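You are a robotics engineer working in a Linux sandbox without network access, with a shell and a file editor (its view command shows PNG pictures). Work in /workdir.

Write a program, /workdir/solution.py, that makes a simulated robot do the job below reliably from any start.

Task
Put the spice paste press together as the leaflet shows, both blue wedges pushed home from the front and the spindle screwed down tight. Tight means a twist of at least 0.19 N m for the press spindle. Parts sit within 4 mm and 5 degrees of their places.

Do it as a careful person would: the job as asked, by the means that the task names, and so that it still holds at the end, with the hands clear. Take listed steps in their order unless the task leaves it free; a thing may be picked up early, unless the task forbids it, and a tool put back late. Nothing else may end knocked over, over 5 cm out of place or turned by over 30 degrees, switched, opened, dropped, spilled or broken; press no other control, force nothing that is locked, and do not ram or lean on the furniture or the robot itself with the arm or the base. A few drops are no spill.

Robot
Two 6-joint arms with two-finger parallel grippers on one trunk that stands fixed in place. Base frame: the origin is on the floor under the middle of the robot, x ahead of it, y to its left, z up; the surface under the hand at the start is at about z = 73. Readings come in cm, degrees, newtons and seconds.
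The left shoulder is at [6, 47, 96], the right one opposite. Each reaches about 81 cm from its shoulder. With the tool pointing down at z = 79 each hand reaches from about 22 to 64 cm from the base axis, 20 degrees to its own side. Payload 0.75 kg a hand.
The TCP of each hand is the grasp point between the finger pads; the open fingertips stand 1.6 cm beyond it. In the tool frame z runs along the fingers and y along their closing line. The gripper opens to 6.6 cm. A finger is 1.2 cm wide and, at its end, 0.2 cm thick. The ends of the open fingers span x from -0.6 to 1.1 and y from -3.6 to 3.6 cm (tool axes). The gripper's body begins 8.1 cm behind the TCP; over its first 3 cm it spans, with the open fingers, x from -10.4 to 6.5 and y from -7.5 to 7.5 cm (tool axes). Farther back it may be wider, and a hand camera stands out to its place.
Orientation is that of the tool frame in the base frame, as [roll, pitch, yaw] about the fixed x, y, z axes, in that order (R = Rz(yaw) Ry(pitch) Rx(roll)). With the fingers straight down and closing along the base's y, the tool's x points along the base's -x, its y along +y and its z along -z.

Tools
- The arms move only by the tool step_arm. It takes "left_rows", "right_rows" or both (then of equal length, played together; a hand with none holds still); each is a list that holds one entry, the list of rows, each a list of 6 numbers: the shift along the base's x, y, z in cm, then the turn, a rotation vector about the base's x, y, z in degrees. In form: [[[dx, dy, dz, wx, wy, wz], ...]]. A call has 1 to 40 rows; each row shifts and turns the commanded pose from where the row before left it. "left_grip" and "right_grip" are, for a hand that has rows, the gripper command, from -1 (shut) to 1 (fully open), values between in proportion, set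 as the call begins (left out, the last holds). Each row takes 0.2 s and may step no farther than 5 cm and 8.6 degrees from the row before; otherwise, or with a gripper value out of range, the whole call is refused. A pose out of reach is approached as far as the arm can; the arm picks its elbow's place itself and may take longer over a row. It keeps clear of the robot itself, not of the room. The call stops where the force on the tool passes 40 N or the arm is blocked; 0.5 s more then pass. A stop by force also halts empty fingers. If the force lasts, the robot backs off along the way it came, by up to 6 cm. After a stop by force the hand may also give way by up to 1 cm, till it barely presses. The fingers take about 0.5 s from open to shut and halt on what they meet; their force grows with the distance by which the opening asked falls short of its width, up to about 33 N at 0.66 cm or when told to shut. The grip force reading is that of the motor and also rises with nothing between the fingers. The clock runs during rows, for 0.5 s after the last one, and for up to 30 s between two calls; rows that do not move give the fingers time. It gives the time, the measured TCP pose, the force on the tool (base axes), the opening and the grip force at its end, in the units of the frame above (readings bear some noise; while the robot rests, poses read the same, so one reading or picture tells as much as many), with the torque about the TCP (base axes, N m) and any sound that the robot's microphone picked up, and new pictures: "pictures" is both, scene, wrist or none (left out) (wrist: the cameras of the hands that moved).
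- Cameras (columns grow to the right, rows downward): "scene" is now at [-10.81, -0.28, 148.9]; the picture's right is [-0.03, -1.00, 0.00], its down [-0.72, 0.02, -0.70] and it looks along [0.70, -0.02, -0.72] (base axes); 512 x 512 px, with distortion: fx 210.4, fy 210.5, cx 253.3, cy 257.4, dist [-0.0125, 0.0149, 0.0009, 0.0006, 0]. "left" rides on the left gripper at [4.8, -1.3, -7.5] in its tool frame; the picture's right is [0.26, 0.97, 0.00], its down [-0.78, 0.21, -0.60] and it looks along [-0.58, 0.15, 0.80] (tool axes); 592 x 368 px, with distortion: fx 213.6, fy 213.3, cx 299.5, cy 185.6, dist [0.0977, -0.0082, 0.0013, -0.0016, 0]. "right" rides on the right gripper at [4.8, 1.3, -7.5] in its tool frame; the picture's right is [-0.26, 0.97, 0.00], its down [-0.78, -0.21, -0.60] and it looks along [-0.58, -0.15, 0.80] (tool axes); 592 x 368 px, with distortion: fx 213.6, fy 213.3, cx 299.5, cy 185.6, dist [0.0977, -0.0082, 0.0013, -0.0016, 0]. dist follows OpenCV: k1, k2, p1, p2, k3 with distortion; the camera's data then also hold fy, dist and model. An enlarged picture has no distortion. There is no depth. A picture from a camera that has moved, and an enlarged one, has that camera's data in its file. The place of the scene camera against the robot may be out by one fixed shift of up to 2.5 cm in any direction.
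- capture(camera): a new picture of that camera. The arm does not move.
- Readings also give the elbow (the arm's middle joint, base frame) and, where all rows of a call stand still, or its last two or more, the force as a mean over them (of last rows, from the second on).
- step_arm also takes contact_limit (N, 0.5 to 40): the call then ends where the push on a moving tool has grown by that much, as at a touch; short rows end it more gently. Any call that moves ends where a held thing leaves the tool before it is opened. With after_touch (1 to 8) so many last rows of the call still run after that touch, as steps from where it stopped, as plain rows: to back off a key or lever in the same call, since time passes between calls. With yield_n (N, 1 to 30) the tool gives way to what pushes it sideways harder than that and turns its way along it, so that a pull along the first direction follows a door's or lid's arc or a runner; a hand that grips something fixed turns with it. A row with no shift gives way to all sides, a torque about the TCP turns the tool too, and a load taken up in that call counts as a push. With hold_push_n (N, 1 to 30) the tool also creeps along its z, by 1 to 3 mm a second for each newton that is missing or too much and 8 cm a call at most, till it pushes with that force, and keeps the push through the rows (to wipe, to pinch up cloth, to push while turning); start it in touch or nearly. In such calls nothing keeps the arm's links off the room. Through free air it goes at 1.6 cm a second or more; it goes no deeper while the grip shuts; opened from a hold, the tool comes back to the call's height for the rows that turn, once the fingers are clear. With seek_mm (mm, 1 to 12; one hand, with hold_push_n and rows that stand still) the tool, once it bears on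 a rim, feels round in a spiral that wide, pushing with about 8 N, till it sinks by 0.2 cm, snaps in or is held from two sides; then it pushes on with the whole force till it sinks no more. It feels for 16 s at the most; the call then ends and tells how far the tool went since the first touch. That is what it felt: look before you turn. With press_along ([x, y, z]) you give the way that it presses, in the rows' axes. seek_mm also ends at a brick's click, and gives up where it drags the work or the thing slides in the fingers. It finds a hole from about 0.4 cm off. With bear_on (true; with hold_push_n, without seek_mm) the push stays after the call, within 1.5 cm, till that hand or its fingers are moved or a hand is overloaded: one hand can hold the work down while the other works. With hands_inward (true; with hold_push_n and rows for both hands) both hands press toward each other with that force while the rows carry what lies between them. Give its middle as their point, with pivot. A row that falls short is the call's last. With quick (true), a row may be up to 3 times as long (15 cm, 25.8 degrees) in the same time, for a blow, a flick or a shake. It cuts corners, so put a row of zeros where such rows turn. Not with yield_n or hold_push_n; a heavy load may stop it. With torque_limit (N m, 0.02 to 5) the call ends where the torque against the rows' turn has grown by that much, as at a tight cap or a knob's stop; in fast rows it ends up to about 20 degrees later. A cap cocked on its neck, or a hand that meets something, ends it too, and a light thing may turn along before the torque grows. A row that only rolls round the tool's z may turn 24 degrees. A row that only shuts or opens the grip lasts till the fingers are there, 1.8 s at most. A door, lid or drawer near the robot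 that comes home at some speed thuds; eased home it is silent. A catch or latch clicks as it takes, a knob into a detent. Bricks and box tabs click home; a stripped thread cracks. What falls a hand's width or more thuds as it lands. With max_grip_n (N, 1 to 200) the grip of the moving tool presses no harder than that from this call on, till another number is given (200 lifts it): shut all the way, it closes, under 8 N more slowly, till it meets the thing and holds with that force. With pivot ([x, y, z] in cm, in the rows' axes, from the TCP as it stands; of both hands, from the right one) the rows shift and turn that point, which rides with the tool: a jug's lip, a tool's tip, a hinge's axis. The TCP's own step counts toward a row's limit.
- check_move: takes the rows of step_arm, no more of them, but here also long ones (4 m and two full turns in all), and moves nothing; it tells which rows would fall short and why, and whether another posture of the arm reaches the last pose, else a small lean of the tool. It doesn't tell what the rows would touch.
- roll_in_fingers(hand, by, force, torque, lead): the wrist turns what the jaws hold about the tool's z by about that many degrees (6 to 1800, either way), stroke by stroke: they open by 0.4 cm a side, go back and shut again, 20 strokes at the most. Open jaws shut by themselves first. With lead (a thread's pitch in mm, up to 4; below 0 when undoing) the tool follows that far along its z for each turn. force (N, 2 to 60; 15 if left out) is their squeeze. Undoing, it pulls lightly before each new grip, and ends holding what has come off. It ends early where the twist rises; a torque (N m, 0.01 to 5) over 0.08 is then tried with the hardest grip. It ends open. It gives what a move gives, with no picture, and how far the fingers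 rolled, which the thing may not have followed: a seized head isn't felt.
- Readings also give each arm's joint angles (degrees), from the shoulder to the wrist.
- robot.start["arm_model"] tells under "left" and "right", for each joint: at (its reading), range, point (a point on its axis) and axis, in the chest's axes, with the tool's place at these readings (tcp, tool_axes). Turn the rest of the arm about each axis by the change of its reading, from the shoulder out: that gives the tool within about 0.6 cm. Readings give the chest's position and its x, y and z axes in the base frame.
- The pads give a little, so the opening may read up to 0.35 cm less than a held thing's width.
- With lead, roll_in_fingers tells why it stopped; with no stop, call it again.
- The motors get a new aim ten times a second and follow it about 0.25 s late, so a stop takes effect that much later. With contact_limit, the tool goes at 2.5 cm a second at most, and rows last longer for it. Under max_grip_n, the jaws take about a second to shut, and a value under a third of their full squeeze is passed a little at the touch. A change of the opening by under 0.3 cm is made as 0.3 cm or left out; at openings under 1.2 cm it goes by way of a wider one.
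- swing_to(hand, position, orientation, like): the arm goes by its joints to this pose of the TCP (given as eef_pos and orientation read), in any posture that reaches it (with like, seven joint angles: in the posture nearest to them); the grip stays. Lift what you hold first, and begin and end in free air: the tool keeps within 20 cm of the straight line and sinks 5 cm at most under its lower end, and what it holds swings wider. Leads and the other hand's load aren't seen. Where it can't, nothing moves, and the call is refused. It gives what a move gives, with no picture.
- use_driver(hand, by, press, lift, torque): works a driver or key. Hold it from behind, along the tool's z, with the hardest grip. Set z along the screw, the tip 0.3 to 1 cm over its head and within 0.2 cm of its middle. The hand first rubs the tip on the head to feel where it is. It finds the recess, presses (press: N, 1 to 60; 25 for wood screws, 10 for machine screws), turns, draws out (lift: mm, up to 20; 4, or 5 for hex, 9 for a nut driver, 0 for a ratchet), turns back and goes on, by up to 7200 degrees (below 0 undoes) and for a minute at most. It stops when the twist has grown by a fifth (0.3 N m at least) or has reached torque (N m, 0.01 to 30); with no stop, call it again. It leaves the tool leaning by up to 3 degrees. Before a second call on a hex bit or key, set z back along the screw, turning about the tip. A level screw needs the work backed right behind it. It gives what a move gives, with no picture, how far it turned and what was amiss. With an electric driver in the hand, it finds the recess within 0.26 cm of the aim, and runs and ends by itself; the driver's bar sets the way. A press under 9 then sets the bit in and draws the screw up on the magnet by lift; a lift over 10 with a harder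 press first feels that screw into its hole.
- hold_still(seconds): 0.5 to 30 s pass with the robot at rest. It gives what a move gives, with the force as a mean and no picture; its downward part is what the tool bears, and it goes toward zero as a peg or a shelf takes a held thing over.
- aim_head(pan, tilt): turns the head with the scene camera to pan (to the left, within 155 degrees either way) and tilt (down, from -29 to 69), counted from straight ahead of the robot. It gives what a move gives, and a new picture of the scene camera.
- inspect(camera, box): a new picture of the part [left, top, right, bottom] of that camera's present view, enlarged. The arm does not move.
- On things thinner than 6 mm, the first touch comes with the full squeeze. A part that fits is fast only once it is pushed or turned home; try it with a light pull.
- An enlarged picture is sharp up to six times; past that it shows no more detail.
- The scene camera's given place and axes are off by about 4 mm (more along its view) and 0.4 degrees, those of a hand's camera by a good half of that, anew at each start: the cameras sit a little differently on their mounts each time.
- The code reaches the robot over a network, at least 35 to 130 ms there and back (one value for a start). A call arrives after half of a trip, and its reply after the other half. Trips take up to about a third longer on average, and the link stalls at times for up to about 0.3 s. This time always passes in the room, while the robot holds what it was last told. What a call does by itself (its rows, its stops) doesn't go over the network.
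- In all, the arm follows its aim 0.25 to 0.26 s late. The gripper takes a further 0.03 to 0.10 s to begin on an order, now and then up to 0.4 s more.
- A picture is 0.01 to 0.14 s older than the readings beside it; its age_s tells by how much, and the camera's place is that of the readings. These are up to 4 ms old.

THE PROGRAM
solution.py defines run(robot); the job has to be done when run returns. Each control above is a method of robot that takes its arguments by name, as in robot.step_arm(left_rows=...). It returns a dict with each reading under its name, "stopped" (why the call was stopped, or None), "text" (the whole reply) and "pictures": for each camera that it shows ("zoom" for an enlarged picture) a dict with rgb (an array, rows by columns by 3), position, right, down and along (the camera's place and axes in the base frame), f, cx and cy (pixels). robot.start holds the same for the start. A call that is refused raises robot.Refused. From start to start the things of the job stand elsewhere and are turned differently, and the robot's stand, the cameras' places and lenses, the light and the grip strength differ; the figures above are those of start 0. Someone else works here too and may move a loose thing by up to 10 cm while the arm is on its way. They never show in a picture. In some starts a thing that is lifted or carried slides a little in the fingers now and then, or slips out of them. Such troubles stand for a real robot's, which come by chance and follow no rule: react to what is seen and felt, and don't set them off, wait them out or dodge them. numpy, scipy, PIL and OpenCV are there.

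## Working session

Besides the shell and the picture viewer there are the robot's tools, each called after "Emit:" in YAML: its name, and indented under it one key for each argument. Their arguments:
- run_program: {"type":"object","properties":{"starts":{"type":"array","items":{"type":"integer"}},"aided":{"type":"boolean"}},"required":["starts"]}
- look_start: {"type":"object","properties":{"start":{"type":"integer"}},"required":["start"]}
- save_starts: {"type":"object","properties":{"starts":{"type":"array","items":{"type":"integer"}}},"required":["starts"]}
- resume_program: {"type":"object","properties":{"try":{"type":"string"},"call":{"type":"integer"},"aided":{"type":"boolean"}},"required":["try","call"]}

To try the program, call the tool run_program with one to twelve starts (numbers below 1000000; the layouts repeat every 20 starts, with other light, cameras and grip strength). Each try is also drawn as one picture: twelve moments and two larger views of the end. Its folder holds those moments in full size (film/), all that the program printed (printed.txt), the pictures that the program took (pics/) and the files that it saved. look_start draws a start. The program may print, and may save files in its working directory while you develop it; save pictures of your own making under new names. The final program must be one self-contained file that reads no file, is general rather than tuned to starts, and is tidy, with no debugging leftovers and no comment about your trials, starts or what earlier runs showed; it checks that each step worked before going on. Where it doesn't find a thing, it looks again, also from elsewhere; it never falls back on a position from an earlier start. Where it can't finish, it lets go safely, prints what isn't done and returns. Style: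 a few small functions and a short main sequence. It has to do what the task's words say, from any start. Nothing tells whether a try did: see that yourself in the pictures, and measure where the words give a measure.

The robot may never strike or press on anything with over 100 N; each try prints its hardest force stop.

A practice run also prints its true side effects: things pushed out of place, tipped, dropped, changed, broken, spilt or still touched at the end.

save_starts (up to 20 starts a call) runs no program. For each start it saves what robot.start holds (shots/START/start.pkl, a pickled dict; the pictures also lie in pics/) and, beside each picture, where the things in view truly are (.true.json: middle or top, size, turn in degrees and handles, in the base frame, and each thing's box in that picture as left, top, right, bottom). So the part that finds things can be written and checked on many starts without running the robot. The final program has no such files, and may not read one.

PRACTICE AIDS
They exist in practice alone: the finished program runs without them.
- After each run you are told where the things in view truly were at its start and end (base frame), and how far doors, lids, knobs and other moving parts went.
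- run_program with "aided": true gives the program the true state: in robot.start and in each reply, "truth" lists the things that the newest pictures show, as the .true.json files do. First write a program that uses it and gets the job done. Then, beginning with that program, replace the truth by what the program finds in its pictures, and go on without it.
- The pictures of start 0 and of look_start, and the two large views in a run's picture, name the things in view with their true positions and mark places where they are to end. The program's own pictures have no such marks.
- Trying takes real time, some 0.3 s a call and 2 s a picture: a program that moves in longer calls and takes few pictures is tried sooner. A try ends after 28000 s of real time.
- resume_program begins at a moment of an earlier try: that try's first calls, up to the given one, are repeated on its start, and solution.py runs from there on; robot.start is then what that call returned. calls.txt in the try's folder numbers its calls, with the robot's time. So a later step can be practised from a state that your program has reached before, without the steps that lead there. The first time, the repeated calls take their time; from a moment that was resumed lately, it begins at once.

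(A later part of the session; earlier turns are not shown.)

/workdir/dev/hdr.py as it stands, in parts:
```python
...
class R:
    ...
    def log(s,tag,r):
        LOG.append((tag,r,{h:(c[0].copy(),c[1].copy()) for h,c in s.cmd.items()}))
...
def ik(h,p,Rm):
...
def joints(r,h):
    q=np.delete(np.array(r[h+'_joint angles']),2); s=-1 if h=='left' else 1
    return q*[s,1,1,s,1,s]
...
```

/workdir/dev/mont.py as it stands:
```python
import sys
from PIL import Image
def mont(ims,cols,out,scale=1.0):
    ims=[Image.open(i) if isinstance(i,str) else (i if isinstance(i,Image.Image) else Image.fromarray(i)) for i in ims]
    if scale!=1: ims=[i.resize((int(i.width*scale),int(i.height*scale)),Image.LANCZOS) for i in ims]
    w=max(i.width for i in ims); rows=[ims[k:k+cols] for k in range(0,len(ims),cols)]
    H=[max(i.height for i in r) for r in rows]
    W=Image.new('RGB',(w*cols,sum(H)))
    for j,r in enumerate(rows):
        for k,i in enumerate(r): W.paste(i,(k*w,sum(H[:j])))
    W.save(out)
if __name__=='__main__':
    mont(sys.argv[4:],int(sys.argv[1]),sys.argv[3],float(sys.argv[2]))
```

```bash
cd /workdir && cat src/a_geom.py src/c_see.py
```

```text
import itertools

import cv2
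import numpy as np
from scipy.spatial import ConvexHull
from scipy.spatial.transform import Rotation


class Failed(Exception):
    """A step could not be done."""


# ---------------------------------------------------------------- poses (4 x 4, cm and degrees)

def pose(shift=(0, 0, 0), turn=(0, 0, 0)):
    T = np.eye(4)
    T[:3, :3] = cv2.Rodrigues(np.radians(np.array(turn, float)))[0]
    T[:3, 3] = shift
    return T


def at(x=0.0, y=0.0, z=0.0):
    return pose((x, y, z))


def rot(x=0.0, y=0.0, z=0.0):
    return pose(turn=(x, y, z))


def inv(T):
    return np.linalg.inv(T)


def apply(T, points):
    return np.asarray(points, float) @ T[:3, :3].T + T[:3, 3]


def twist(T):
    """The shift and the rotation vector of a pose."""
    return np.r_[T[:3, 3], Rotation.from_matrix(T[:3, :3]).as_rotvec(degrees=True)]


def step_between(A, B):
    """The shift and the turn, in the base's axes, that lead from pose A to pose B."""
    return np.r_[B[:3, 3] - A[:3, 3], twist(B @ inv(A))[3:]]


def stepped(T, step):
    """Pose T shifted, and turned about its own origin, in the base's axes."""
    moved = pose(turn=step[3:]) @ T
    moved[:3, 3] = T[:3, 3] + step[:3]
    return moved


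def yaw_of(T):
    return np.degrees(np.arctan2(T[1, 0] - T[0, 1], T[0, 0] + T[1, 1]))


def tilt_of(T):
    return np.degrees(np.arccos(np.clip(T[2, 2], -1, 1)))


def norm(v):
    return np.linalg.norm(v, axis=-1)


def unit(v):
    return v / (norm(v)[..., None] + 1e-12)


# ---------------------------------------------------------------- shapes

class Solid:
    """A convex piece of a part. Its edges are rounded by the given radius."""

    def __init__(self, corners, colour=None, radius=0.0):
        self.corners, self.colour, self.radius = np.array(corners, float), colour, radius
        hull = ConvexHull(self.corners)
        self.planes = hull.equations[np.unique(hull.equations.round(4) + 0.0, axis=0, return_index=True)[1]]
        self.edges = []
        for face, neighbours in enumerate(hull.neighbors):
            for k, other in enumerate(neighbours):
                n1, n2 = hull.equations[face, :3], hull.equations[other, :3]
                if face < other and n1 @ n2 < 0.9999:
                    self.edges.append((*np.delete(hull.simplices[face], k), n1, n2))


def span(a):
    return (-a, a) if np.isscalar(a) else a


def corners(x, y, z):
    """Corners of a box; each side is a range, or a half width about zero."""
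    return list(itertools.product(span(x), span(y), span(z)))


def box(x, y, z, colour=None, radius=0.0):
    return Solid(corners(x, y, z), colour, radius)


def loft(sections, colour=None):
    return Solid([c for section in sections for c in set(corners(*section))], colour)


def drum(r, z, colour=None, radius=0.0, x=0.0, y=0.0, sides=20):
    a = np.arange(sides) * 2 * np.pi / sides
    return Solid([(x + r * np.cos(t), y + r * np.sin(t), h) for t in a for h in z], colour, radius)


def mirrored(solids, axis):
    flip = np.where(np.arange(3) == "xyz".index(axis), -1, 1)
    return solids + [Solid(s.corners * flip, s.colour, s.radius) for s in solids]


class Shape:
    """A union of solids, with points sampled along the edges that show on it."""

    def __init__(self, solids, pitch=0.25):
        self.solids = solids
        self.planes = np.vstack([s.planes for s in solids])
        self.first = np.cumsum([0] + [len(s.planes) for s in solids[:-1]])
        self.corners = np.vstack([s.corners for s in solids])
        self.middle = (self.corners.min(0) + self.corners.max(0)) / 2
        self.size = norm(self.corners - self.middle).max()
        rows = []
        for k, s in enumerate(solids):
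            for i, j, n1, n2 in s.edges if s.colour else []:
                a, b = s.corners[i], s.corners[j]
                count = max(1, int(norm(b - a) / pitch))
                for t in (np.arange(count) + 0.5) / count:
                    rows.append([*(a + t * (b - a)), *unit(b - a), *n1, *n2, k, i, j, t])
        rows = np.array(rows).reshape(-1, 16)
        beside = unit(np.cross(rows[:, 3:6], rows[:, 6:9]))
        around = [rows[:, :3] + 0.02 * (np.cos(a) * rows[:, 6:9] + np.sin(a) * beside)
                  for a in np.arange(0.1, 2 * np.pi, np.pi / 16)]
        filled = sum(self.contains(p) for p in around) / 32
        bend = np.arccos(np.clip((rows[:, 6:9] * rows[:, 9:12]).sum(1), -1, 1)) / (2 * np.pi)
        convex, hollow = abs(filled - 0.5 + bend) < 0.04, (filled > 0.6) & (filled < 0.9)
        rows, self.hollow = rows[convex | hollow], hollow[convex | hollow]
        self.points, self.along, self.n1, self.n2 = np.split(rows[:, :12], 4, axis=1)
        self.radius = np.array([solids[int(k)].radius for k in rows[:, 12]])
        self.colour = np.array([solids[int(k)].colour for k in rows[:, 12]])
        self.source = rows[:, 12:]

    def distance(self, points):
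        """How far points lie outside the shape, at least; below zero inside."""
        heights = points @ self.planes[:, :3].T + self.planes[:, 3]
        return np.maximum.reduceat(heights, self.first, axis=1).min(1)

    def contains(self, points):
        return self.distance(points) < 0

    def hides(self, eye, points, margin=0.0):
        """Which points the shape, grown by the margin, hides from the eye."""
        rays = points - eye
        near = norm(np.cross(unit(rays), self.middle - eye)) < self.size + 2 * margin
        slope = rays[near] @ self.planes[:, :3].T
        with np.errstate(divide="ignore", invalid="ignore"):
            t = (margin - self.planes[:, :3] @ eye - self.planes[:, 3]) / slope
        enter = np.maximum.reduceat(np.where(slope < 0, t, 0), self.first, axis=1)
        leave = np.minimum.reduceat(np.where(slope >= 0, t, 1), self.first, axis=1)
        near[near] = (np.maximum(enter, 0) < np.minimum(leave, 1)).any(1)
        return near


class Body:
    """A thing, hand or camera, with its pose relative to what carries it."""

    def __init__(self, name, shape=None, local=np.eye(4), parent=None, margin=-0.02):
        self.name, self.shape, self.local, self.parent, self.margin = name, shape, local, parent, margin

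    @property
    def world(self):
        return self.parent.world @ self.local if self.parent else self.local

    def put(self, world, parent=None):
        self.parent = parent
        self.local = inv(parent.world) @ world if parent else world

    def rides_on(self, other):
        return self is other or (self.parent is not None and self.parent.rides_on(other))


# ---------------------------------------------------------------- pictures and edge fitting

def camera_pose(data):
    T = at(*data["position"])
    T[:3, :3] = Rotation.from_matrix(np.c_[data["right"], data["down"], data["along"]]).as_matrix()
    return T


class Picture:
    """A picture and the camera (a Body) that took it."""

    def __init__(self, data, camera):
        self.camera = camera
        self.rgb = cv2.GaussianBlur(data["rgb"].astype(np.float32), (0, 0), 0.7)
        self.focus = np.array([data["f"], data.get("fy", data["f"])])
        self.centre = np.array([data["cx"], data["cy"]])
        self.dist = data.get("dist", np.zeros(5))
        self.extent = np.array(self.rgb.shape[1::-1])

    def pixels(self, points):
        """Pixels of points that are given in the camera's frame."""
        xy = points[..., :2] / np.maximum(points[..., 2:], 0.5)
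        if np.any(self.dist):
            k1, k2, p1, p2, _ = self.dist
            x, y, r2 = xy[..., 0], xy[..., 1], np.minimum((xy ** 2).sum(-1), 4)
            radial = 1 + k1 * r2 + k2 * r2 ** 2
            xy = np.stack([x * radial + 2 * p1 * x * y + p2 * (r2 + 2 * x * x),
                           y * radial + 2 * p2 * x * y + p1 * (r2 + 2 * y * y)], -1)
        return xy * self.focus + self.centre

    def project(self, points):
        return self.pixels(apply(inv(self.camera.world), points))

    def shows(self, uv, border=3):
        return ((uv > border) & (uv < self.extent - 1 - border)).all(-1)

    def colours(self, uv):
        flat = uv.reshape(len(uv), -1, 2).astype(np.float32)
        found = cv2.remap(self.rgb, flat, None, cv2.INTER_LINEAR, borderMode=cv2.BORDER_REPLICATE)
        return found.reshape(*uv.shape[:-1], 3)


class Edges:
    """The edge points of a body that a picture should show, and the edges found beside them."""

    def __init__(self, picture, body, others, spacing=4.0):
        self.picture, self.body = picture, body
        shape, to_camera = body.shape, inv(picture.camera.world) @ body.world
        eye = inv(to_camera)[:3, 3]
        view = unit(eye - shape.points)
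        facing = np.stack([(view * shape.n1).sum(1), (view * shape.n2).sum(1)])
        outline = (facing.prod(0) < 0) & ~shape.hollow
        sharp = ((shape.n1 * shape.n2).sum(1) < 0.85) & (shape.radius < 0.13)
        crease = sharp & np.where(shape.hollow, facing.max(0) > 0.1, facing.min(0) > 0.05)
        seen = apply(to_camera, shape.points)
        index = np.flatnonzero((outline | crease) & (seen[:, 2] > 3) & picture.shows(picture.pixels(seen)))
        probes = apply(body.world, shape.points[index] + 0.05 * view[index])
        for other in {body, *others}:
            back = inv(other.world)
            margin = -0.02 if other is body else other.margin
            shown = ~other.shape.hides(apply(back, picture.camera.world[:3, 3]), apply(back, probes), margin)
            index, probes = index[shown], probes[shown]
        inward = -(shape.n1 + shape.n2)[index]
        out = unit(np.cross(shape.along[index], view[index]))
        out *= np.where((out * inward).sum(1) > 0, -1, 1)[:, None]
        depth = inward / (1 + (shape.n1 * shape.n2).sum(1))[index, None]
        rounding = np.where(outline[index, None], depth + out, 0) * shape.radius[index, None]
        points = shape.points[index] + rounding
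        uv, ahead, outside = (picture.pixels(apply(to_camera, points + d))
                              for d in (0, 0.01 * shape.along[index], 0.01 * out))
        normal = unit(ahead - uv) @ [[0, 1], [-1, 0]]
        normal *= np.sign((normal * (outside - uv)).sum(1))[:, None]
        keep = np.unique(np.c_[uv // spacing, shape.source[index, :3]], axis=0, return_index=True)[1]
        keep = keep[norm(ahead - uv)[keep] > 0.002 * picture.focus[0] / seen[index[keep], 2]]
        self.index, self.points, self.uv, self.normal = index[keep], points[keep], uv[keep], normal[keep]
        self.outline = outline[self.index]

    def search(self, width):
        """Finds the colour edges along each point's normal, with their strengths."""
        s = np.arange(-int(width) - 3, int(width) + 4.0)
        tangent = self.normal @ [[0, 1], [-1, 0]]
        line = self.uv[:, None] + s[:, None] * self.normal[:, None]
        profile = sum(self.picture.colours(line + k * tangent[:, None]) for k in (-2, -1, 0, 1, 2)) / 5
        slope = norm(profile[:, 2:] - profile[:, :-2])
        before, here, after = slope[:, :-2], slope[:, 1:-1], slope[:, 2:]
        peak = (here > before) & (here >= after) & self.picture.shows(line[:, 2:-2], 1)
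        self.offsets = s[2:-2] + np.where(peak, 0.5 * (after - before) / (2 * here - before - after + 1e-6), 0)
        contrast = here / (profile[:, 2:-2].mean(2) + 40)
        self.strength = peak * np.clip((contrast - 0.04) / 0.16, 0, 1)

    def misses(self, blur):
        """How far the found edges lie from the points now, in pixels, and how much each counts."""
        uv = self.picture.project(apply(self.body.world, self.points))
        gap = self.offsets - ((uv - self.uv) * self.normal).sum(1)[:, None]
        weight = self.strength * np.exp(-0.5 * (gap / blur) ** 2)
        total = weight.sum(1) + 1e-9
        return (weight * gap).sum(1) / total, total / (total + 0.15)

    def slopes(self, frame):
        """How the points move along their normals for each cm and degree of the frame's own twist."""
        sign = self.body.rides_on(frame) - self.picture.camera.rides_on(frame)
        world = apply(self.body.world, self.points)
        uv = self.picture.project(world)
        grad = np.stack([((self.picture.project(world + 0.01 * axis) - uv) * self.normal).sum(1) / 0.01
                         for axis in frame.world[:3, :3].T], 1)
        return sign * np.c_[grad, np.radians(np.cross(apply(inv(frame.world), world), grad))]


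def fit(pictures, bodies, free, others=(), blurs=(4.0, 2.0, 1.2, 0.8)):
    """Moves the free frames, each within its six spreads, until the bodies' edges lie on those in
    the pictures. Gives the matched edges and the spreads that remain."""
    begin = {frame: frame.local for frame in free}
    prior = 1 / np.maximum(np.concatenate(list(free.values())), 1e-4) ** 2
    for blur in blurs:
        found = [Edges(p, b, [*bodies, *others]) for p in pictures for b in bodies]
        found = [e for e in found if len(e.points)]
        for e in found:
            e.search(3 * blur)
            e.jacobian = np.hstack([e.slopes(frame) for frame in free])
        for _ in range(5):
            A = np.diag(prior)
            b = -prior * np.concatenate([twist(inv(begin[frame]) @ frame.local) for frame in free])
            for e in found:
                miss, weight = e.misses(blur)
                weighted = e.jacobian.T * weight / (1.5 * blur) ** 2
                A, b = A + weighted @ e.jacobian, b + weighted @ miss
            for frame, change in zip(free, np.linalg.solve(A, b).reshape(-1, 6)):
                frame.local = frame.local @ pose(change[:3], change[3:])
    return found, dict(zip(free, np.sqrt(np.diag(np.linalg.inv(A))).reshape(-1, 6)))
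```

```bash
cd /workdir && cat dev/hdr.py dev/lib.py dev/pmodels.py dev/D.json; cat solution.py | tail -60
```

```text
import numpy as np, pickle, time
from scipy.spatial.transform import Rotation as Rot
LOG=[]
class R:
    def __init__(s,robot):
        s.r=robot; s.last=robot.start
        s.cmd={h:s.pose(h) for h in('left','right')}
        s.log('start',robot.start)
    def log(s,tag,r):
        LOG.append((tag,r,{h:(c[0].copy(),c[1].copy()) for h,c in s.cmd.items()}))
    def pose(s,h):
        return np.array(s.last[h+'_eef_pos']),Rot.from_euler('xyz',s.last[h+'_orientation'],degrees=True).as_matrix()
    def go(s,h,p=None,Rm=None,step=3.0,tag='',hold=0,frm='cmd',**kw):
        p0,R0=s.cmd[h] if frm=='cmd' else s.pose(h)
        p=p0 if p is None else np.array(p,float); Rm=R0 if Rm is None else Rm
        w=Rot.from_matrix(Rm@R0.T).as_rotvec(degrees=True)
        n=int(max(1,np.ceil(np.linalg.norm(p-p0)/step),np.ceil(np.linalg.norm(w)/8)))
        rows=[list((p-p0)/n)+list(w/n)]*n+[[0]*6]*hold
        if 'grip' in kw: kw[h+'_grip']=kw.pop('grip')
        s.last=s.r.step_arm(**{h+'_rows':[rows]},**kw)
        s.cmd[h]=(p,Rm); s.log(tag,s.last)
        a,b=s.pose(h)
        print(tag,h,'cmd',p.round(2),'err',(a-p).round(2),'rot',Rot.from_matrix(b@Rm.T).as_rotvec(degrees=True).round(1),'F',s.last[h+'_force'],'w',s.last[h+'_width'],s.last['stopped'] or '')
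        return s.last
    def zoom(s,cam,box,tag=''):
        r=s.r.inspect(camera=cam,box=[int(b) for b in box]); s.log(tag,r); return r
    def cap(s,cam,tag=''):
        r=s.r.capture(camera=cam); s.log(tag,r); return r
    def head(s,pan,tilt):
        r=s.r.aim_head(pan=pan,tilt=tilt); s.sc=r['pictures']['scene']; s.log('head',r); s.last=r
    def zoomat(s,P,h=42,tag=''):
        p=s.sc; d=np.array(P)-p['position']; z=d@p['along']
        u,v=p['cx']+p['f']*(d@p['right'])/z, p['cy']+p['f']*(d@p['down'])/z
        return s.zoom('scene',[u-h,v-h,u+h,v+h],tag)
    def save(s): pickle.dump(LOG,open('log.pkl','wb'))
def down(yaw=0,pitch=0,roll=0):
    return Rot.from_euler('z',yaw,degrees=True).as_matrix()@Rot.from_euler('y',-pitch,degrees=True).as_matrix()@Rot.from_euler('x',roll,degrees=True).as_matrix()@np.diag([-1.,1,-1])
def projw(p,P):
    d=np.array(P)-p['position']; z=d@p['along']
    x,y=(d@p['right'])/z,(d@p['down'])/z
    k=1+0.0977*(x*x+y*y)
    return p['cx']+p['f']*x*k, p['cy']+p['f']*y*k
def look(a,h,P,yaw,pitch,D,zooms,tag):
    Rm=down(yaw,pitch); P=np.array(P,float)
    sy=-1.3 if h=='left' else 1.3
    dirc=Rm@np.array([-0.10,0,1.0]); dirc/=np.linalg.norm(dirc)
    tcp=P-dirc*D-Rm@np.array([4.8,sy,-7.5])
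    sh=np.array([6,47 if h=='left' else -47,96])
    print('reach',np.linalg.norm(tcp-20*Rm[:,2]-sh).round(1),end=' ')
    p0=a.cmd[h][0]
    top=max(p0[2],tcp[2],93)
    a.go(h,[p0[0],p0[1],top],None,tag='-')
    a.go(h,[tcp[0],tcp[1],top],Rm,tag='-')
    r=a.go(h,tcp,Rm,tag=tag,pictures='wrist',hold=3)
    p=r['pictures'][h]
    for Q,hw in zooms:
        u,v=projw(p,P if Q is None else Q); hh=hw*368/592
        u=np.clip(u,hw,592-hw); v=np.clip(v,hh,368-hh)
        a.zoom(h,[u-hw,v-hh,u+hw,v+hh],tag+'_z')
LIM=np.array([[-175,175],[-104,70],[2,178],[-175,175],[-105,126],[-175,175.]])
def rz(a): return Rot.from_euler('z',a,degrees=True).as_matrix()
def ry(a): return Rot.from_euler('y',a,degrees=True).as_matrix()
def SH(h): return np.array([6,47. if h=='left' else -47.,96])
def fk(h,q):
    R1=rz(q[0])@ry(q[1]); R2=R1@ry(q[2]); R3=R2@rz(q[3])@ry(q[4])@rz(q[5])
    return SH(h)+R1@[5.955,0,30]+R2@[0,0,30]+R3@[0,0,19.97],R3
def ik(h,p,Rm):
    w=np.array(p)-19.97*Rm[:,2]-SH(h); d=np.linalg.norm(w); L1=np.hypot(5.955,30); off=np.degrees(np.arctan2(5.955,30))
    c=(d*d-L1*L1-900)/(2*L1*30)
    if abs(c)>1: return None
    e=np.arccos(c); q1=np.degrees(np.arctan2(w[1],w[0]))
    q2=np.degrees(np.arctan2(np.hypot(w[0],w[1]),w[2])-np.arctan2(30*np.sin(e),L1+30*np.cos(e)))-off
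    q3=np.degrees(e)+off
    a=Rot.from_matrix((rz(q1)@ry(q2+q3)).T@Rm).as_euler('ZYZ',degrees=True)
    return np.array([q1,q2,q3,*a])
def joints(r,h):
    q=np.delete(np.array(r[h+'_joint angles']),2); s=-1 if h=='left' else 1
    return q*[s,1,1,s,1,s]
def goj(a,h,p,Rm,tag='',hold=0,**kw):
    q0=ik(h,*a.cmd[h]); q1=ik(h,p,Rm); assert q1 is not None and (q1>LIM[:,0]).all() and (q1<LIM[:,1]).all(),q1
    n=2
    while True:
        P=[fk(h,q0+(q1-q0)*t) for t in np.linspace(0,1,n+1)]
        rows=[list(b[0]-c[0])+list(Rot.from_matrix(b[1]@c[1].T).as_rotvec(degrees=True)) for c,b in zip(P,P[1:])]
        r=np.array(rows)
        if np.linalg.norm(r[:,:3],axis=1).max()<4 and np.linalg.norm(r[:,3:],axis=1).max()<8: break
        n+=1
    if 'grip' in kw: kw[h+'_grip']=kw.pop('grip')
    a.last=a.r.step_arm(**{h+'_rows':[rows+[[0]*6]*hold]},**kw)
    a.cmd[h]=(np.array(p,float),Rm); a.log(tag,a.last)
    if 'out of reach' in a.last['text'] or a.last['stopped']: print(tag,'TROUBLE',a.last['text'].split('\n')[:2],a.last['stopped'])
    return a.last
def look(a,h,P,yaw,pitch,D,zooms,tag):
    P=np.array(P,float); sy=-1.3 if h=='left' else 1.3
    best=None
    dirc=down(yaw,pitch)[:,2]
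    for roll in range(-180,180,15):
        Rm=down(yaw,pitch)@rz(roll)@ry(6)
        tcp=P-dirc*D-Rm@np.array([4.8,sy,-7.5])
        q=ik(h,tcp,Rm)
        if q is None or (q<LIM[:,0]+5).any() or (q>LIM[:,1]-5).any() or q[2]<25 or q[4]<15 or abs(q[3])>130: continue
        low=min((tcp+Rm@c)[2] for c in np.array([[0,3.6,1.6],[0,-3.6,1.6],[-10.4,2,-8],[-10.4,-2,-8],[6.5,0,-8],[0,7.5,-8],[0,-7.5,-8]]))
        if low<79: continue
        if best is None or abs(roll)<best[0]: best=(abs(roll),tcp,Rm)
    if best is None: print(tag,'no pose'); return
    _,tcp,Rm=best
    p0,R0=a.cmd[h]
    def up(p,Rr):
        for dz in (12,9,6,3,0):
            u=p+[0,0,dz]+(SH(h)-p)*[1,1,0]*dz/100
            q=ik(h,u,Rr)
            if q is not None and q[2]>20 and q[4]>8: return u
        return p
    goj(a,h,up(p0,R0),R0); goj(a,h,up(tcp,Rm),Rm)
    r=goj(a,h,tcp,Rm,tag=tag,pictures='wrist',hold=5)
    p=r['pictures'][h]
    for Q,hw in zooms:
        u,v=projw(p,P if Q is None else Q); hh=hw*368/592
        u=np.clip(u,hw,592-hw); v=np.clip(v,hh,368-hh)
        a.zoom(h,[u-hw,v-hh,u+hw,v+hh],tag+'_z')
import sys,pickle,json,time,glob
sys.path.insert(0,'/workdir/dev')
for f in ('src/a_geom.py','src/c_see.py','dev/pmodels.py'): exec(open('/workdir/'+f).read())
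from mont import mont
np.set_printoptions(precision=2,suppress=True,linewidth=170)
def draw(pic,edges,scale=2,rgb=None):
    im=np.clip(pic.rgb if rgb is None else rgb,0,255).astype(np.uint8)
    im=cv2.resize(im,None,fx=scale,fy=scale,interpolation=cv2.INTER_CUBIC)
    for e in edges:
        if e.picture is not pic: continue
        uv=pic.project(apply(e.body.world,e.points))
        w=e.misses(0.8)[1] if hasattr(e,'offsets') else np.ones(len(uv))
        for p,k in zip((uv+0.5)*scale-0.5,w):
            cv2.circle(im,(int(p[0]*8),int(p[1]*8)),7,(0,255,0) if k>0.5 else (255,0,255),-1,cv2.LINE_AA,3)
    return im
NAMES={'paste press base':('base',90),'mould frame':('frame',90),'long divider':('long',90),'short divider':('short',0),'red press block':('red',90),'black press block':('black',90),'pressure plate':('plate',90),'press beam':('beam',90),'locking wedge':('wedge',90),'press spindle':('spindle',90),'parts board':('board',90)}
def truth_bodies(things,S):
    out=[]
    for t in things:
        if t['name'] not in NAMES: continue
        n,dy=NAMES[t['name']]
        if n=='board': continue
        out.append(Body(n,S[n],pose((*t['centre'][:2],t['foot_top_z'][0]),(0,0,t['yaw']+dy))))
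    B={b.name:b for b in out}
    out.append(Body('rack',S['rack'],B['frame'].world@at(-6.2,-6,-0.8)))
    out.append(Body('board',S['board'],B['beam'].world@at(0,0,-0.8)))
    return out
def tool(r,h):
    T=at(*r[h+'_eef_pos']); T[:3,:3]=Rotation.from_euler('xyz',r[h+'_orientation'],degrees=True).as_matrix(); return T
def bundle(groups,D,prior,blurs,D0=None):
    """groups: list of (pictures,bodies,others,free{frame:sigma}); bodies have .key (shape name)"""
    keys=[k for k in prior]; D0=D0 or dict(D)
    frames={}
    for g in groups: frames.update(g[3])
    begin={f:getattr(f,'begin',f.local) for f in frames}
    for f in frames: f.begin=begin[f]
    idx={f:len(keys)+6*i for i,f in enumerate(frames)}; n=len(keys)+6*len(frames)
    pr=1/np.maximum(np.r_[[prior[k] for k in keys],np.concatenate(list(frames.values()))],1e-4)**2
    for blur in blurs:
        M=solids(D); S={k:Shape(v) for k,v in M.items()}
        dP={k:np.zeros((len(S[k].points),3,len(keys))) for k in S}
        for c,k in enumerate(keys):
            M2=solids({**D,k:D[k]+1e-3})
            for nme in S:
                dc=[(b.corners-a.corners)/1e-3 for a,b in zip(M[nme],M2[nme])]
                if any(np.abs(x).max()>1e-6 for x in dc):
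                    dP[nme][:,:,c]=[dc[int(s)][int(i)]*(1-t)+dc[int(s)][int(j)]*t for s,i,j,t in S[nme].source]
        E=[]
        for P,B,O,F in groups:
            for b in B+O: b.shape=S[b.name]
            for p in P:
                for b in B:
                    e=Edges(p,b,B+O)
                    if len(e.points)==0: continue
                    e.search(3*blur); e.fr=[f for f in F if b.rides_on(f)!=p.camera.rides_on(f)]
                    g=Body('tmp',None,np.eye(4),b); par=b.rides_on
                    w=apply(b.world,e.points); uv=p.project(w)
                    grad=np.stack([((p.project(w+0.01*a)-uv)*e.normal).sum(1)/0.01 for a in b.world[:3,:3].T],1)
                    e.dP=dP[b.name][e.index]
                    e.J=np.hstack([np.einsum('ni,nik->nk',grad,e.dP)]+[e.slopes(f) for f in e.fr])
                    e.cols=np.r_[np.arange(len(keys)),[idx[f]+i for f in e.fr for i in range(6)]].astype(int)
                    E.append(e)
        for it in range(6):
            A=np.diag(pr); b=-pr*np.r_[[D[k]-D0[k] for k in keys],np.concatenate([twist(inv(begin[f])@f.local) for f in frames])]
            for e in E:
                m,w=e.misses(blur); W=e.J.T*w/(1.5*blur)**2
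                A[np.ix_(e.cols,e.cols)]+=W@e.J; b[e.cols]+=W@m
            x=np.linalg.solve(A,b)
            for c,k in enumerate(keys): D[k]+=x[c]
            for e in E: e.points=e.points+e.dP@x[:len(keys)]
            for f in frames: f.local=f.local@pose(x[idx[f]:idx[f]+3],x[idx[f]+3:idx[f]+6])
        print('blur',blur,'match',np.mean(np.concatenate([e.misses(.8)[1] for e in E])).round(3),flush=True)
    sd=np.sqrt(np.diag(np.linalg.inv(A)))
    return E,dict(zip(keys,sd))
# parametric models for measuring
D=dict(
 b_x=7.0,b_y=12.0,b_h=3.0,b_r=0.25,pl_x=6.4,pl_y=8.5,pl_h=3.3,
 p_y=10.0,p_hx=1.3,p_hy=1.1,p_h=11.2,p_r=0.1,t_hx=0.9,t_hy=0.9,t_h=14.7,t_top=15.4,t_cx=0.65,t_cy=0.65,s_hy=0.5,s_z0=13.2,s_z1=14.0,
 c_in=5.3,c_w=0.7,c_y=5.4,c_hl=0.9,c_h=3.7,c_top=4.0,c_ch=0.2,c2_in=7.6,c2_x=3.4,
 f_x=5.2,f_y=7.5,f_ix=4.4,f_iy=6.7,f_h=3.4,f_s=0.27,f_dx=4.82,f_dy=7.12,f_s2=0.42,f_ch=3.15,
 d_t=0.2,d_l=7.05,d_h=3.4,d_n=0.26,d_nz=1.7,e_l=4.75,e_n=0.26,e_nz=1.7,
 k_x=2.0,k_y=3.15,k_h=2.2,k_hx=0.5,k_hy=1.6,k_top=4.6,k_r=0.12,k_bx=2.0,k_by=3.15,
 q_x=3.3,q_y=8.8,q_h=0.8,q_f0=1.5,q_f1=2.4,q_l=10.8,q_br=1.3,q_top=2.3,q_fh=0.8,
 m_x=2.0,m_y=12.2,m_h=2.0,m_hx=1.0,m_y0=9.0,m_y1=11.0,m_r=1.3,m_top=2.3,m_z0=2.0,m_ri=0.6,
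 w_x0=-2.9,w_x1=-0.9,w_hy=0.7,w_h=1.9,w_r=0.1,w_sy=0.38,w_sh=0.75,w_x2=2.2,w_x3=2.9,w_ty=0.22,w_z0=0.15,w_z1=0.55,w_sh2=0.7,w_sz=0.0,
 n_R=1.75,n_r=0.7,n_z0=4.6,n_top=6.2,n_core=1.95,n_rr=0.15,n_sr=0.55,n_cr=0.95,n_c0=3.0,n_c1=3.4,
 g_x0=-0.1,g_x1=1.0,g_t=0.15,g_z=1.6,g_X0=-0.9,g_X1=2.25,g_T=1.4,g_y=0.0,g_Y=0.0,
 o_x=12.5,o_y=15.0,o_h=0.8,r_x1=-3.5,r_x2=-9.2,r_y=6.0,r_l1=5.0,r_l2=3.3,r_g=0.25,r_w=1.05,r_h=1.8,u_x=6.5,u_y=-9.5,u_w=1.6,u_h=4.8,
)
def solids(d):
    g=type('G',(),d); M={}
    def cleat(x,y):
        c=g.c_ch
        return [box(x,y,(g.pl_h,g.c_h),'brass'),Solid([(a,b,g.c_h) for a in x for b in y]+[(a,b,g.c_top) for a in (x[0]+c,x[1]-c) for b in (y[0]+c,y[1]-c)],'brass')]
    ty=(g.p_y-g.t_hy,g.p_y+g.t_hy)
    post=[box(g.p_hx,(g.p_y-g.p_hy,g.p_y+g.p_hy),(g.b_h,g.p_h),'mahogany',0.1),
          box(g.t_hx,ty,(g.p_h,g.s_z0),'mahogany'),box(g.t_hx,ty,(g.s_z1,g.t_h),'mahogany'),
          box(g.t_hx,(ty[0],g.p_y-g.s_hy),(g.s_z0,g.s_z1),'mahogany'),box(g.t_hx,(g.p_y+g.s_hy,ty[1]),(g.s_z0,g.s_z1),'mahogany'),
          Solid([(a,b,g.t_h) for a in (-g.t_hx,g.t_hx) for b in ty]+[(a,b,g.t_top) for a in (-g.t_cx,g.t_cx) for b in (g.p_y-g.t_cy,g.p_y+g.t_cy)],'mahogany')]
    cl=cleat((g.c_in,g.c_in+g.c_w),(g.c_y-g.c_hl,g.c_y+g.c_hl))+cleat((g.c2_x-g.c_hl,g.c2_x+g.c_hl),(g.c2_in,g.c2_in+g.c_w))
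    M['base']=[box(g.b_x,g.b_y,(0,g.b_h),'mahogany',g.b_r),box(g.pl_x,g.pl_y,(g.b_h,g.pl_h),'black')]+mirrored(post+mirrored(cl,'x'),'y')
    H=(0,g.f_h)
    def cheek(swap,a0,a1,b1):
        pts=[(a,b,z) for a in (a0,a1) for b,z in ((g.f_s,0),(g.f_s,g.f_ch),(g.f_s2,g.f_h),(b1,g.f_h),(b1,0))]
        return Solid([(p[1],p[0],p[2]) if swap else p for p in pts],'pine')
    M['frame']=mirrored([box((g.f_dx,g.f_x),g.f_y,H,'pine')],'x')+mirrored([box(g.f_dx,(g.f_dy,g.f_y),H,'pine')],'y')+mirrored(mirrored([cheek(0,g.f_ix,g.f_dx,g.f_dy),cheek(1,g.f_iy,g.f_dy,g.f_ix)],'x'),'y')
    M['long']=mirrored([box(g.d_t,(g.d_n,g.d_l),(0,g.d_h),'steel')],'y')+[box(g.d_t,g.d_n,(0,g.d_nz),'steel')]
    M['short']=mirrored([box((g.e_n,g.e_l),g.d_t,(0,g.d_h),'steel')],'x')+[box(g.e_n,g.d_t,(g.e_nz,g.d_h),'steel')]
    for c in ('red','black'):
        M[c]=[box(g.k_x,g.k_y,(0,g.k_h),c),box(g.k_hx,g.k_hy,(g.k_h,g.k_top),c,g.k_r)]
    M['plate']=[box(g.q_x,g.q_y,(0,g.q_h),'steel'),drum(g.q_br,(g.q_h,g.q_top),'brass')]+mirrored(mirrored([box((g.q_f0,g.q_f1),(g.q_y,g.q_l),(0,g.q_h),'steel')],'x'),'y')
    H=(0,g.m_h)
    M['beam']=[box(g.m_x,g.m_y0,H,'mahogany'),drum(g.m_r,(g.m_h,g.m_top),'brass')]+mirrored([box(g.m_x,(g.m_y1,g.m_y),H,'mahogany')]+mirrored([box((g.m_hx,g.m_x),(g.m_y0,g.m_y1),H,'mahogany')],'x'),'y')
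    M['wedge']=[box((g.w_x0,g.w_x1),g.w_hy,(0,g.w_h),'blue',g.w_r),
        Solid([(g.w_x1,y,z) for y in (-g.w_sy,g.w_sy) for z in (g.w_sz,g.w_sh)]+[(g.w_x2,y,z) for y in (-g.w_sy,g.w_sy) for z in (g.w_sz,g.w_sh2)]+[(g.w_x3,y,z) for y in (-g.w_ty,g.w_ty) for z in (g.w_z0,g.w_z1)],'blue')]
    K=(g.n_z0,g.n_top)
    M['spindle']=[drum(g.n_core,K,'black',g.n_rr,sides=24),drum(g.n_sr,(0,g.n_c0),'steel'),drum(g.n_sr,(g.n_c1,g.n_z0),'steel'),drum(g.n_cr,(g.n_c0,g.n_c1),'steel')]+[drum(g.n_r,K,'black',g.n_rr,g.n_R*np.sin(a),g.n_R*np.cos(a),12) for a in np.arange(6)*np.pi/3]
    bd=box(g.o_x,g.o_y,(0,g.o_h),'oak')
    M['board']=[bd]
    rails=[box((x+s*g.r_g,x+s*g.r_w)[::s],(g.r_y-l,g.r_y+l),(g.o_h,g.r_h),'oak',0.1) for x,l in ((g.r_x1,g.r_l1),(g.r_x2,g.r_l2)) for s in (1,-1)]
    M['rack']=[bd]+rails+[box((g.u_x-g.u_w,g.u_x+g.u_w),(g.u_y-g.u_w,g.u_y+g.u_w),(g.o_h,g.u_h),'oak')]
    for n,k in (('finger+',1),('finger-',-1)):
        M[n]=[Solid([(x,k*y,g.g_z) for x in (g.g_x0,g.g_x1) for y in (g.g_y,g.g_t)]+[(x,k*y,-3.0) for x in (g.g_X0,g.g_X1) for y in (g.g_Y,g.g_T)],'grey'),
          Solid([(x,k*y,-3.0) for x in (g.g_X0,g.g_X1) for y in (0,g.g_T)]+[(x,k*y,z) for x in (-1.1,3.2) for y in (0,2.3) for z in (-4.8,-6)],None),
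          Solid([(x,k*y,z) for x in (-1.1,2.6) for y in (0,2.3) for z in (-6,-9)],None)]
    return M
{"b_x": 7, "b_y": 12, "b_h": 3.0834702922514143, "b_r": 0.3, "pl_x": 6.5914630834630765, "pl_y": 8.6984993854659, "pl_h": 3.4028536972594003, "p_y": 10.00682880163159, "p_hx": 1.3009742042899153, "p_hy": 1.09762016747091, "p_h": 11.206246243241125, "p_r": 0.1, "t_hx": 0.8003056874490035, "t_hy": 0.9066907603907167, "t_h": 14.796868805668508, "t_top": 15.373648772942614, "t_cx": 0.5543407892899037, "t_cy": 0.7441083525127394, "s_hy": 0.454413034890593, "s_z0": 13.122323637489057, "s_z1": 14.015277489896857, "c_in": 5.302919644270826, "c_w": 0.753042421683393, "c_y": 5.516951457623638, "c_hl": 0.9500818442447218, "c_h": 3.944144911416149, "c_top": 4.4557556966004555, "c_ch": 0.1643339435278122, "c2_in": 7.622659953032636, "c2_x": 3.7136406072223176, "f_x": 5.204566705138886, "f_y": 7.50184497395452, "f_ix": 4.3888504649500915, "f_iy": 6.695491000630326, "f_h": 3.375165054156007, "f_s": 0.26437443792391857, "f_dx": 4.728528419303263, "f_dy": 7.1038349451183675, "f_s2": 0.34072352730472294, "f_ch": 3.1178793737010526, "d_t": 0.2071489984813031, "d_l": 7.0479595224862, "d_h": 3.3898483205283028, "d_n": 0.26569527244522234, "d_nz": 1.6479551340852314, "e_l": 4.742963157678168, "e_n": 0.24948594500304996, "e_nz": 1.7074750372211092, "k_x": 2.0014953217311593, "k_y": 3.1431268655721, "k_h": 2.139485122016084, "k_hx": 0.5931508610130268, "k_hy": 1.5909362851928117, "k_top": 4.5519056823706725, "k_r": 0.12, "k_bx": 2.0, "k_by": 3.15, "q_x": 3.290907171185866, "q_y": 8.744419454787058, "q_h": 0.7072209673993463, "q_f0": 1.4320658912694726, "q_f1": 2.3957655056252825, "q_l": 10.792080704998188, "q_br": 1.28103005406394, "q_top": 2.2668531902696367, "q_fh": 0.8, "m_x": 1.9920530596018728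, "m_y": 12.192838688007775, "m_h": 1.9436066820003557, "m_hx": 0.8863518446621608, "m_y0": 9.005869722356156, "m_y1": 10.973342860069305, "m_r": 1.3092352223938946, "m_top": 2.2946962999185736, "m_z0": 2.0, "m_ri": 0.6, "w_x0": -2.8995021044934726, "w_x1": -0.9007127805966015, "w_hy": 0.7037536266356296, "w_h": 1.8923969274874723, "w_r": 0.1, "w_sy": 0.3452368795813091, "w_sh": 0.7221190931560078, "w_x2": 2.1526607093198264, "w_x3": 2.894642519900233, "w_ty": 0.17691652969269694, "w_z0": -0.02590496200829509, "w_z1": 0.6861128721976175, "w_sh2": 0.711114996956369, "w_sz": -0.0013864245918578705, "n_R": 1.6339664568380097, "n_r": 0.7793871780502665, "n_z0": 4.632382352749247, "n_top": 6.184162580705614, "n_core": 2.0788105242413324, "n_rr": 0.15, "n_sr": 0.5568691911217122, "n_cr": 1.0922892703844393, "n_c0": 3.006726868690341, "n_c1": 3.417890458021094, "g_x0": -0.1, "g_x1": 1.0, "g_t": 0.15, "g_z": 1.6, "g_X0": -0.9, "g_X1": 2.25, "g_T": 1.4, "g_y": 0.0, "g_Y": 0.0, "o_x": 12.486773316684122, "o_y": 14.97825287291072, "o_h": 0.8, "r_x1": -3.464757617865188, "r_x2": -9.088961958872906, "r_y": 6.014942959506684, "r_l1": 5.01748205462533, "r_l2": 3.534981575267338, "r_g": 0.19222848505623796, "r_w": 1.0169782959055431, "r_h": 1.8477502838051179, "u_x": 6.5536120897034955, "u_y": -9.516730331127075, "u_w": 1.7732168276179003, "u_h": 4.738219123162019}    return q*[s,1,1,s,1,s]
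def goj(a,h,p,Rm,tag='',hold=0,**kw):
    q0=ik(h,*a.cmd[h]); q1=ik(h,p,Rm); assert q1 is not None and (q1>LIM[:,0]).all() and (q1<LIM[:,1]).all(),q1
    n=2
    while True:
        P=[fk(h,q0+(q1-q0)*t) for t in np.linspace(0,1,n+1)]
        rows=[list(b[0]-c[0])+list(Rot.from_matrix(b[1]@c[1].T).as_rotvec(degrees=True)) for c,b in zip(P,P[1:])]
        r=np.array(rows)
        if np.linalg.norm(r[:,:3],axis=1).max()<4 and np.linalg.norm(r[:,3:],axis=1).max()<8: break
        n+=1
    if 'grip' in kw: kw[h+'_grip']=kw.pop('grip')
    a.last=a.r.step_arm(**{h+'_rows':[rows+[[0]*6]*hold]},**kw)
    a.cmd[h]=(np.array(p,float),Rm); a.log(tag,a.last)
    if 'out of reach' in a.last['text'] or a.last['stopped']: print(tag,'TROUBLE',a.last['text'].split('\n')[:2],a.last['stopped'])
    return a.last
def look(a,h,P,yaw,pitch,D,zooms,tag):
    P=np.array(P,float); sy=-1.3 if h=='left' else 1.3
    best=None
    dirc=down(yaw,pitch)[:,2]
    for roll in range(-180,180,15):
        Rm=down(yaw,pitch)@rz(roll)@ry(6)
        tcp=P-dirc*D-Rm@np.array([4.8,sy,-7.5])
        q=ik(h,tcp,Rm)
        if q is None or (q<LIM[:,0]+5).any() or (q>LIM[:,1]-5).any() or q[2]<25 or q[4]<15 or abs(q[3])>130: continue
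        low=min((tcp+Rm@c)[2] for c in np.array([[0,3.6,1.6],[0,-3.6,1.6],[-10.4,2,-8],[-10.4,-2,-8],[6.5,0,-8],[0,7.5,-8],[0,-7.5,-8]]))
        if low<79: continue
        if best is None or abs(roll)<best[0]: best=(abs(roll),tcp,Rm)
    if best is None: print(tag,'no pose'); return
    _,tcp,Rm=best
    p0,R0=a.cmd[h]
    def up(p,Rr):
        for dz in (12,9,6,3,0):
            u=p+[0,0,dz]+(SH(h)-p)*[1,1,0]*dz/100
            q=ik(h,u,Rr)
            if q is not None and q[2]>20 and q[4]>8: return u
        return p
    goj(a,h,up(p0,R0),R0); goj(a,h,up(tcp,Rm),Rm)
    r=goj(a,h,tcp,Rm,tag=tag,pictures='wrist',hold=5)
    p=r['pictures'][h]
    for Q,hw in zooms:
        u,v=projw(p,P if Q is None else Q); hh=hw*368/592
        u=np.clip(u,hw,592-hw); v=np.clip(v,hh,368-hh)
        a.zoom(h,[u-hw,v-hh,u+hw,v+hh],tag+'_z')
def run(robot):
    a=R(robot)
    def stq(h,q,tag,n=1,hold=0):
        p0,R0=a.cmd[h]; p,Rm=fk(h,q)
        d=np.r_[p-p0,Rot.from_matrix(Rm@R0.T).as_rotvec(degrees=True)]
        a.last=robot.step_arm(**{h+'_rows':[[list(d/n)]*n+[[0]*6]*hold]})
        a.cmd[h]=(p,Rm); a.log(tag,a.last)
    goj(a,'right',[25,-45,105],down())
    h='left'
    for P,Rm in (([35,3,84],down(-90)),([50,30,88],down(-90,0,0))):
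        goj(a,h,P,Rm,hold=3)
        q0=ik(h,*a.cmd[h])
        for j in range(6):
            for v in [1,2,3,3.2,3.4,2.4,1.4,0.4,-0.6,-1.6,-2.6,-3.6,-3.8,-4,-3,-2,-1,0]:
                q=q0.copy(); q[j]+=v; stq(h,q,f'j{j}')
            stq(h,q0,f'j{j}',hold=8)
    a.save()
```

View /workdir/start0/pics/000_scene.png

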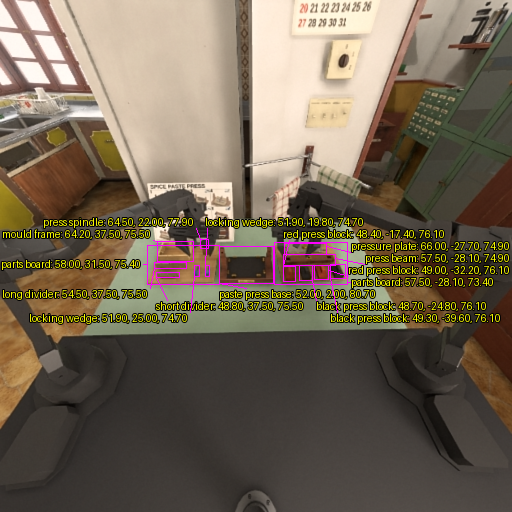

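```bash
cd /workdir && cat > /tmp/an.py <<'E'
import sys; sys.path.insert(0,'dev')
from hdr import *
np.set_printoptions(precision=2,suppress=True,linewidth=200)
for s in (0,4):
    L=pickle.load(open(f'runs/010_start{s}/log.pkl','rb'))
    rows={}
    seg=0;prev=None
    for tag,r,c in L:
        if not tag.startswith('j'):
            prev=None
            if 'left_joint angles' in r and tag!='start': print('arrive',joints(r,'left'),ik('left',*c['left'])-joints(r,'left'))
            continue
        if tag!=prev: seg+=1; prev=tag
        j=int(tag[1]); qc=ik('left',*c['left'])
        p=np.array(r['left_eef_pos']);Rm=Rot.from_euler('xyz',r['left_orientation'],degrees=True).as_matrix()
        qm=ik('left',p,Rm)
        rows.setdefault((seg,j),[]).append((qc[j],qm[j],joints(r,'left')[j],r['time']))
    for k,v in rows.items():
        v=np.array(v); q0=v[-1,0]
        if k[0] in(1,7): print('   cmd',v[:,0]-q0, 'dt',np.diff(v[:,3])[:3])
        print(k,'err',v[:,2]-v[:,0])
print(L[5][1]['text'])
print({k:(v if k not in('pictures','text') else '..') for k,v in L[5][1].items()})
E
python3 /tmp/an.py
```

```text
arrive [-42.8  16.3  79.7  -0.   84.7 -42.6] [-0.02 -0.04  0.06  0.03 -0.01 -0.13]
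arrive [-56.2  41.9  68.3  -1.2  71.   33.7] [-0.41  0.18 -0.28  1.2  -1.09 -0.31]
arrive [-20.9  31.1  82.3  -1.3  69.7  69.5] [-0.22 -2.72  2.05  1.3  -2.43 -0.62]
   cmd [ 1.   2.   3.   3.2  3.4  2.4  1.4  0.4 -0.6 -1.6 -2.6 -3.6 -3.8 -4.  -3.  -2.  -1.   0.   0. ] dt [0.8 0.7 0.8]
(1, 0) err [0.21 0.31 0.31 0.21 0.31 0.61 0.61 0.51 0.71 0.71 0.81 0.81 0.81 0.81 0.41 0.41 0.41 0.21 0.31]
(2, 1) err [-0.58 -0.48 -0.58 -0.58 -0.48  0.52  1.52  2.22  2.22  2.02  2.42  2.12  1.92  2.02  1.02  0.02 -0.38 -0.68 -0.48]
(3, 2) err [-0.52 -0.72 -0.52 -0.32 -0.02  0.18  0.18  0.68  0.68  0.88  0.28  0.58  0.58  0.38 -0.32 -0.22 -0.12 -0.12 -0.02]
(4, 3) err [-1.5 -1.5 -1.6 -1.6 -1.5 -0.9 -1.  -0.9 -0.8 -0.8 -1.  -0.9 -0.8 -0.8 -1.2 -1.3 -1.4 -1.4 -1.3]
(5, 4) err [0.99 0.09 0.79 0.69 0.49 1.29 1.09 0.89 0.79 0.89 1.69 1.49 1.49 1.39 0.49 0.69 0.89 0.89 0.99]
(6, 5) err [1.01 1.01 1.01 0.81 0.71 1.61 1.31 1.51 1.01 1.31 1.41 1.21 1.01 1.21 0.71 0.51 0.91 0.81 0.81]
   cmd [ 1.   2.   3.   3.2  3.4  2.4  1.4  0.4 -0.6 -1.6 -2.6 -3.6 -3.8 -4.  -3.  -2.  -1.   0.   0. ] dt [0.8 0.8 0.7]
(7, 0) err [0.22 0.22 0.32 0.22 0.22 0.72 0.62 0.72 0.82 0.62 0.72 0.72 0.82 0.72 0.42 0.32 0.42 0.52 0.52]
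(8, 1) err [ 0.92  0.02 -0.08 -0.08  0.02  1.02  2.02  2.62  2.22  2.62  2.72  2.52  2.62  2.52  1.52  0.52 -0.18  0.02  0.12]
(9, 2) err [-1.75 -1.75 -1.25 -1.15 -1.25 -0.65 -0.35 -0.65 -0.65 -0.75 -0.85 -1.05 -1.25 -1.15 -1.85 -1.75 -1.75 -1.65 -1.35]
(10, 3) err [-1.3 -1.6 -1.4 -1.5 -1.7 -0.7 -0.9 -0.6 -0.8 -1.  -0.7 -0.8 -0.7 -1.  -1.3 -1.4 -1.5 -1.6 -1.3]
(11, 4) err [2.03 1.73 1.63 1.73 1.83 2.53 2.43 2.43 2.83 2.83 2.43 2.83 2.53 2.43 2.13 1.53 1.83 1.73 1.73]
(12, 5) err [0.82 0.72 0.62 0.82 0.62 1.32 1.12 1.42 1.22 1.62 1.42 1.42 1.42 1.62 1.02 0.92 0.92 0.82 0.82]
arrive [-42.5  15.3  80.2  -0.   85.2 -42.4] [-0.09  0.02  0.05  0.11  0.   -0.1 ]
arrive [-56.   41.6  68.7  -1.3  71.1  34.1] [-0.61  0.48 -0.68  1.3  -1.19 -0.71]
arrive [-20.6  30.8  82.8  -1.   69.7  69.4] [-0.52 -2.42  1.55  1.   -2.43 -0.52]
   cmd [ 1.   2.   3.   3.2  3.4  2.4  1.4  0.4 -0.6 -1.6 -2.6 -3.6 -3.8 -4.  -3.  -2.  -1.   0.   0. ] dt [0.7 0.8 0.7]
(1, 0) err [0.21 0.41 0.51 0.51 0.41 0.71 0.71 0.71 0.71 0.61 0.81 0.71 0.71 0.61 0.31 0.41 0.41 0.41 0.41]
(2, 1) err [-0.58 -0.38 -0.68 -0.58 -0.78  0.22  1.22  2.22  2.02  2.02  2.22  2.12  2.32  2.12  1.12  0.12 -0.18 -0.38 -0.18]
(3, 2) err [-0.52 -0.12 -0.12 -0.12 -0.22  0.68  0.68  0.68  0.38  0.38  0.28  0.08  0.18  0.38 -0.52 -0.62 -0.12 -0.22 -0.12]
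(4, 3) err [-1.6 -1.6 -1.4 -1.4 -1.6 -1.  -1.1 -0.8 -0.9 -1.  -0.8 -0.7 -1.2 -1.  -1.2 -1.4 -1.3 -1.3 -1.3]
(5, 4) err [0.19 0.29 0.29 0.29 0.49 0.99 1.19 1.19 1.49 1.19 1.49 1.19 1.19 0.79 0.89 0.29 0.49 0.79 0.79]
(6, 5) err [0.91 0.71 0.51 0.81 0.81 1.11 1.21 1.11 1.01 1.41 0.91 1.01 1.21 1.01 0.81 0.61 0.61 0.51 0.51]
   cmd [ 1.   2.   3.   3.2  3.4  2.4  1.4  0.4 -0.6 -1.6 -2.6 -3.6 -3.8 -4.  -3.  -2.  -1.   0.   0. ] dt [0.8 0.7 0.8]
(7, 0) err [0.32 0.32 0.32 0.42 0.32 0.72 0.72 0.82 0.62 0.62 0.62 0.82 0.62 0.72 0.22 0.22 0.22 0.42 0.42]
(8, 1) err [ 0.82 -0.08 -0.08  0.02  0.02  1.02  2.02  2.62  2.52  2.52  2.42  2.52  2.62  2.42  1.42  0.42 -0.08  0.12  0.12]
(9, 2) err [-1.85 -1.65 -1.35 -1.35 -1.55 -0.65 -0.55 -0.55 -0.45 -0.85 -0.45 -0.65 -0.85 -1.15 -1.85 -2.15 -1.85 -1.75 -1.45]
(10, 3) err [-1.3 -1.5 -1.5 -1.4 -1.5 -1.  -0.8 -0.9 -0.9 -0.8 -0.7 -0.9 -0.7 -0.9 -1.1 -1.2 -1.3 -1.4 -1.3]
(11, 4) err [1.53 1.83 1.53 2.03 1.83 2.33 2.03 2.63 2.53 2.43 2.23 2.13 2.33 2.53 1.63 1.73 1.73 1.53 1.63]
(12, 5) err [0.62 0.52 0.52 0.72 0.52 1.12 1.22 1.32 0.92 1.12 1.32 1.12 1.32 1.22 0.62 0.62 0.42 0.72 0.72]
time: 8.6
left_eef_pos: [37.0, 4.9, 84.17]
left_orientation: [-178.4, 0.0, 92.8]
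left_force: [-4.4, 4.2, 1.3]
left_wrist_torque: [0.1, 0.06, 0.02]
left_width: 6.61
left_gripper_force: 0.1
left_joint angles: [53.1, 41.7, 0.0, 68.3, 1.4, 70.8, -34.6]
left_elbow: [20.61, 27.5, 114.39]
right_eef_pos: [25.05, -45.04, 105.48]
right_orientation: [179.3, -0.7, -180.0]
right_force: [5.6, 0.6, 2.8]
right_wrist_torque: [-0.06, 0.12, 0.01]
right_width: 6.61
right_gripper_force: 0.0
right_joint angles: [5.1, -31.6, 0.0, 120.0, 0.7, 92.2, 5.1]
right_elbow: [-4.61, -47.91, 124.7]
left joints allow a turn about the tool's z of: [140.0, -210.0]
chest position: [-0.0, -0.01, 96.01]
chest axes: [[1.0, 0.0, 0.0], [0.0, 1.0, 0.0], [0.0, 0.0, 1.0]]
head pan, tilt: [3.0, 34.5]
{'stopped': None, 'text': '..', 'time': 8.6, 'left_eef_pos': [37.0, 4.9, 84.17], 'left_orientation': [-178.4, 0.0, 92.8], 'left_force': [-4.4, 4.2, 1.3], 'left_wrist_torque': [0.1, 0.06, 0.02], 'left_width': 6.61, 'left_gripper_force': 0.1, 'left_joint angles': [53.1, 41.7, 0.0, 68.3, 1.4, 70.8, -34.6], 'left_elbow': [20.61, 27.5, 114.39], 'right_eef_pos': [25.05, -45.04, 105.48], 'right_orientation': [179.3, -0.7, -180.0], 'right_force': [5.6, 0.6, 2.8], 'right_wrist_torque': [-0.06, 0.12, 0.01], 'right_width': 6.61, 'right_gripper_force': 0.0, 'right_joint angles': [5.1, -31.6, 0.0, 120.0, 0.7, 92.2, 5.1], 'right_elbow': [-4.61, -47.91, 124.7], "left joints allow a turn about the tool's z of": [140.0, -210.0], 'chest position': [-0.0, -0.01, 96.01], 'chest axes': [[1.0, 0.0, 0.0], [0.0, 1.0, 0.0], [0.0, 0.0, 1.0]], 'head pan, tilt': [3.0, 34.5], 'pictures': '..'}
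```

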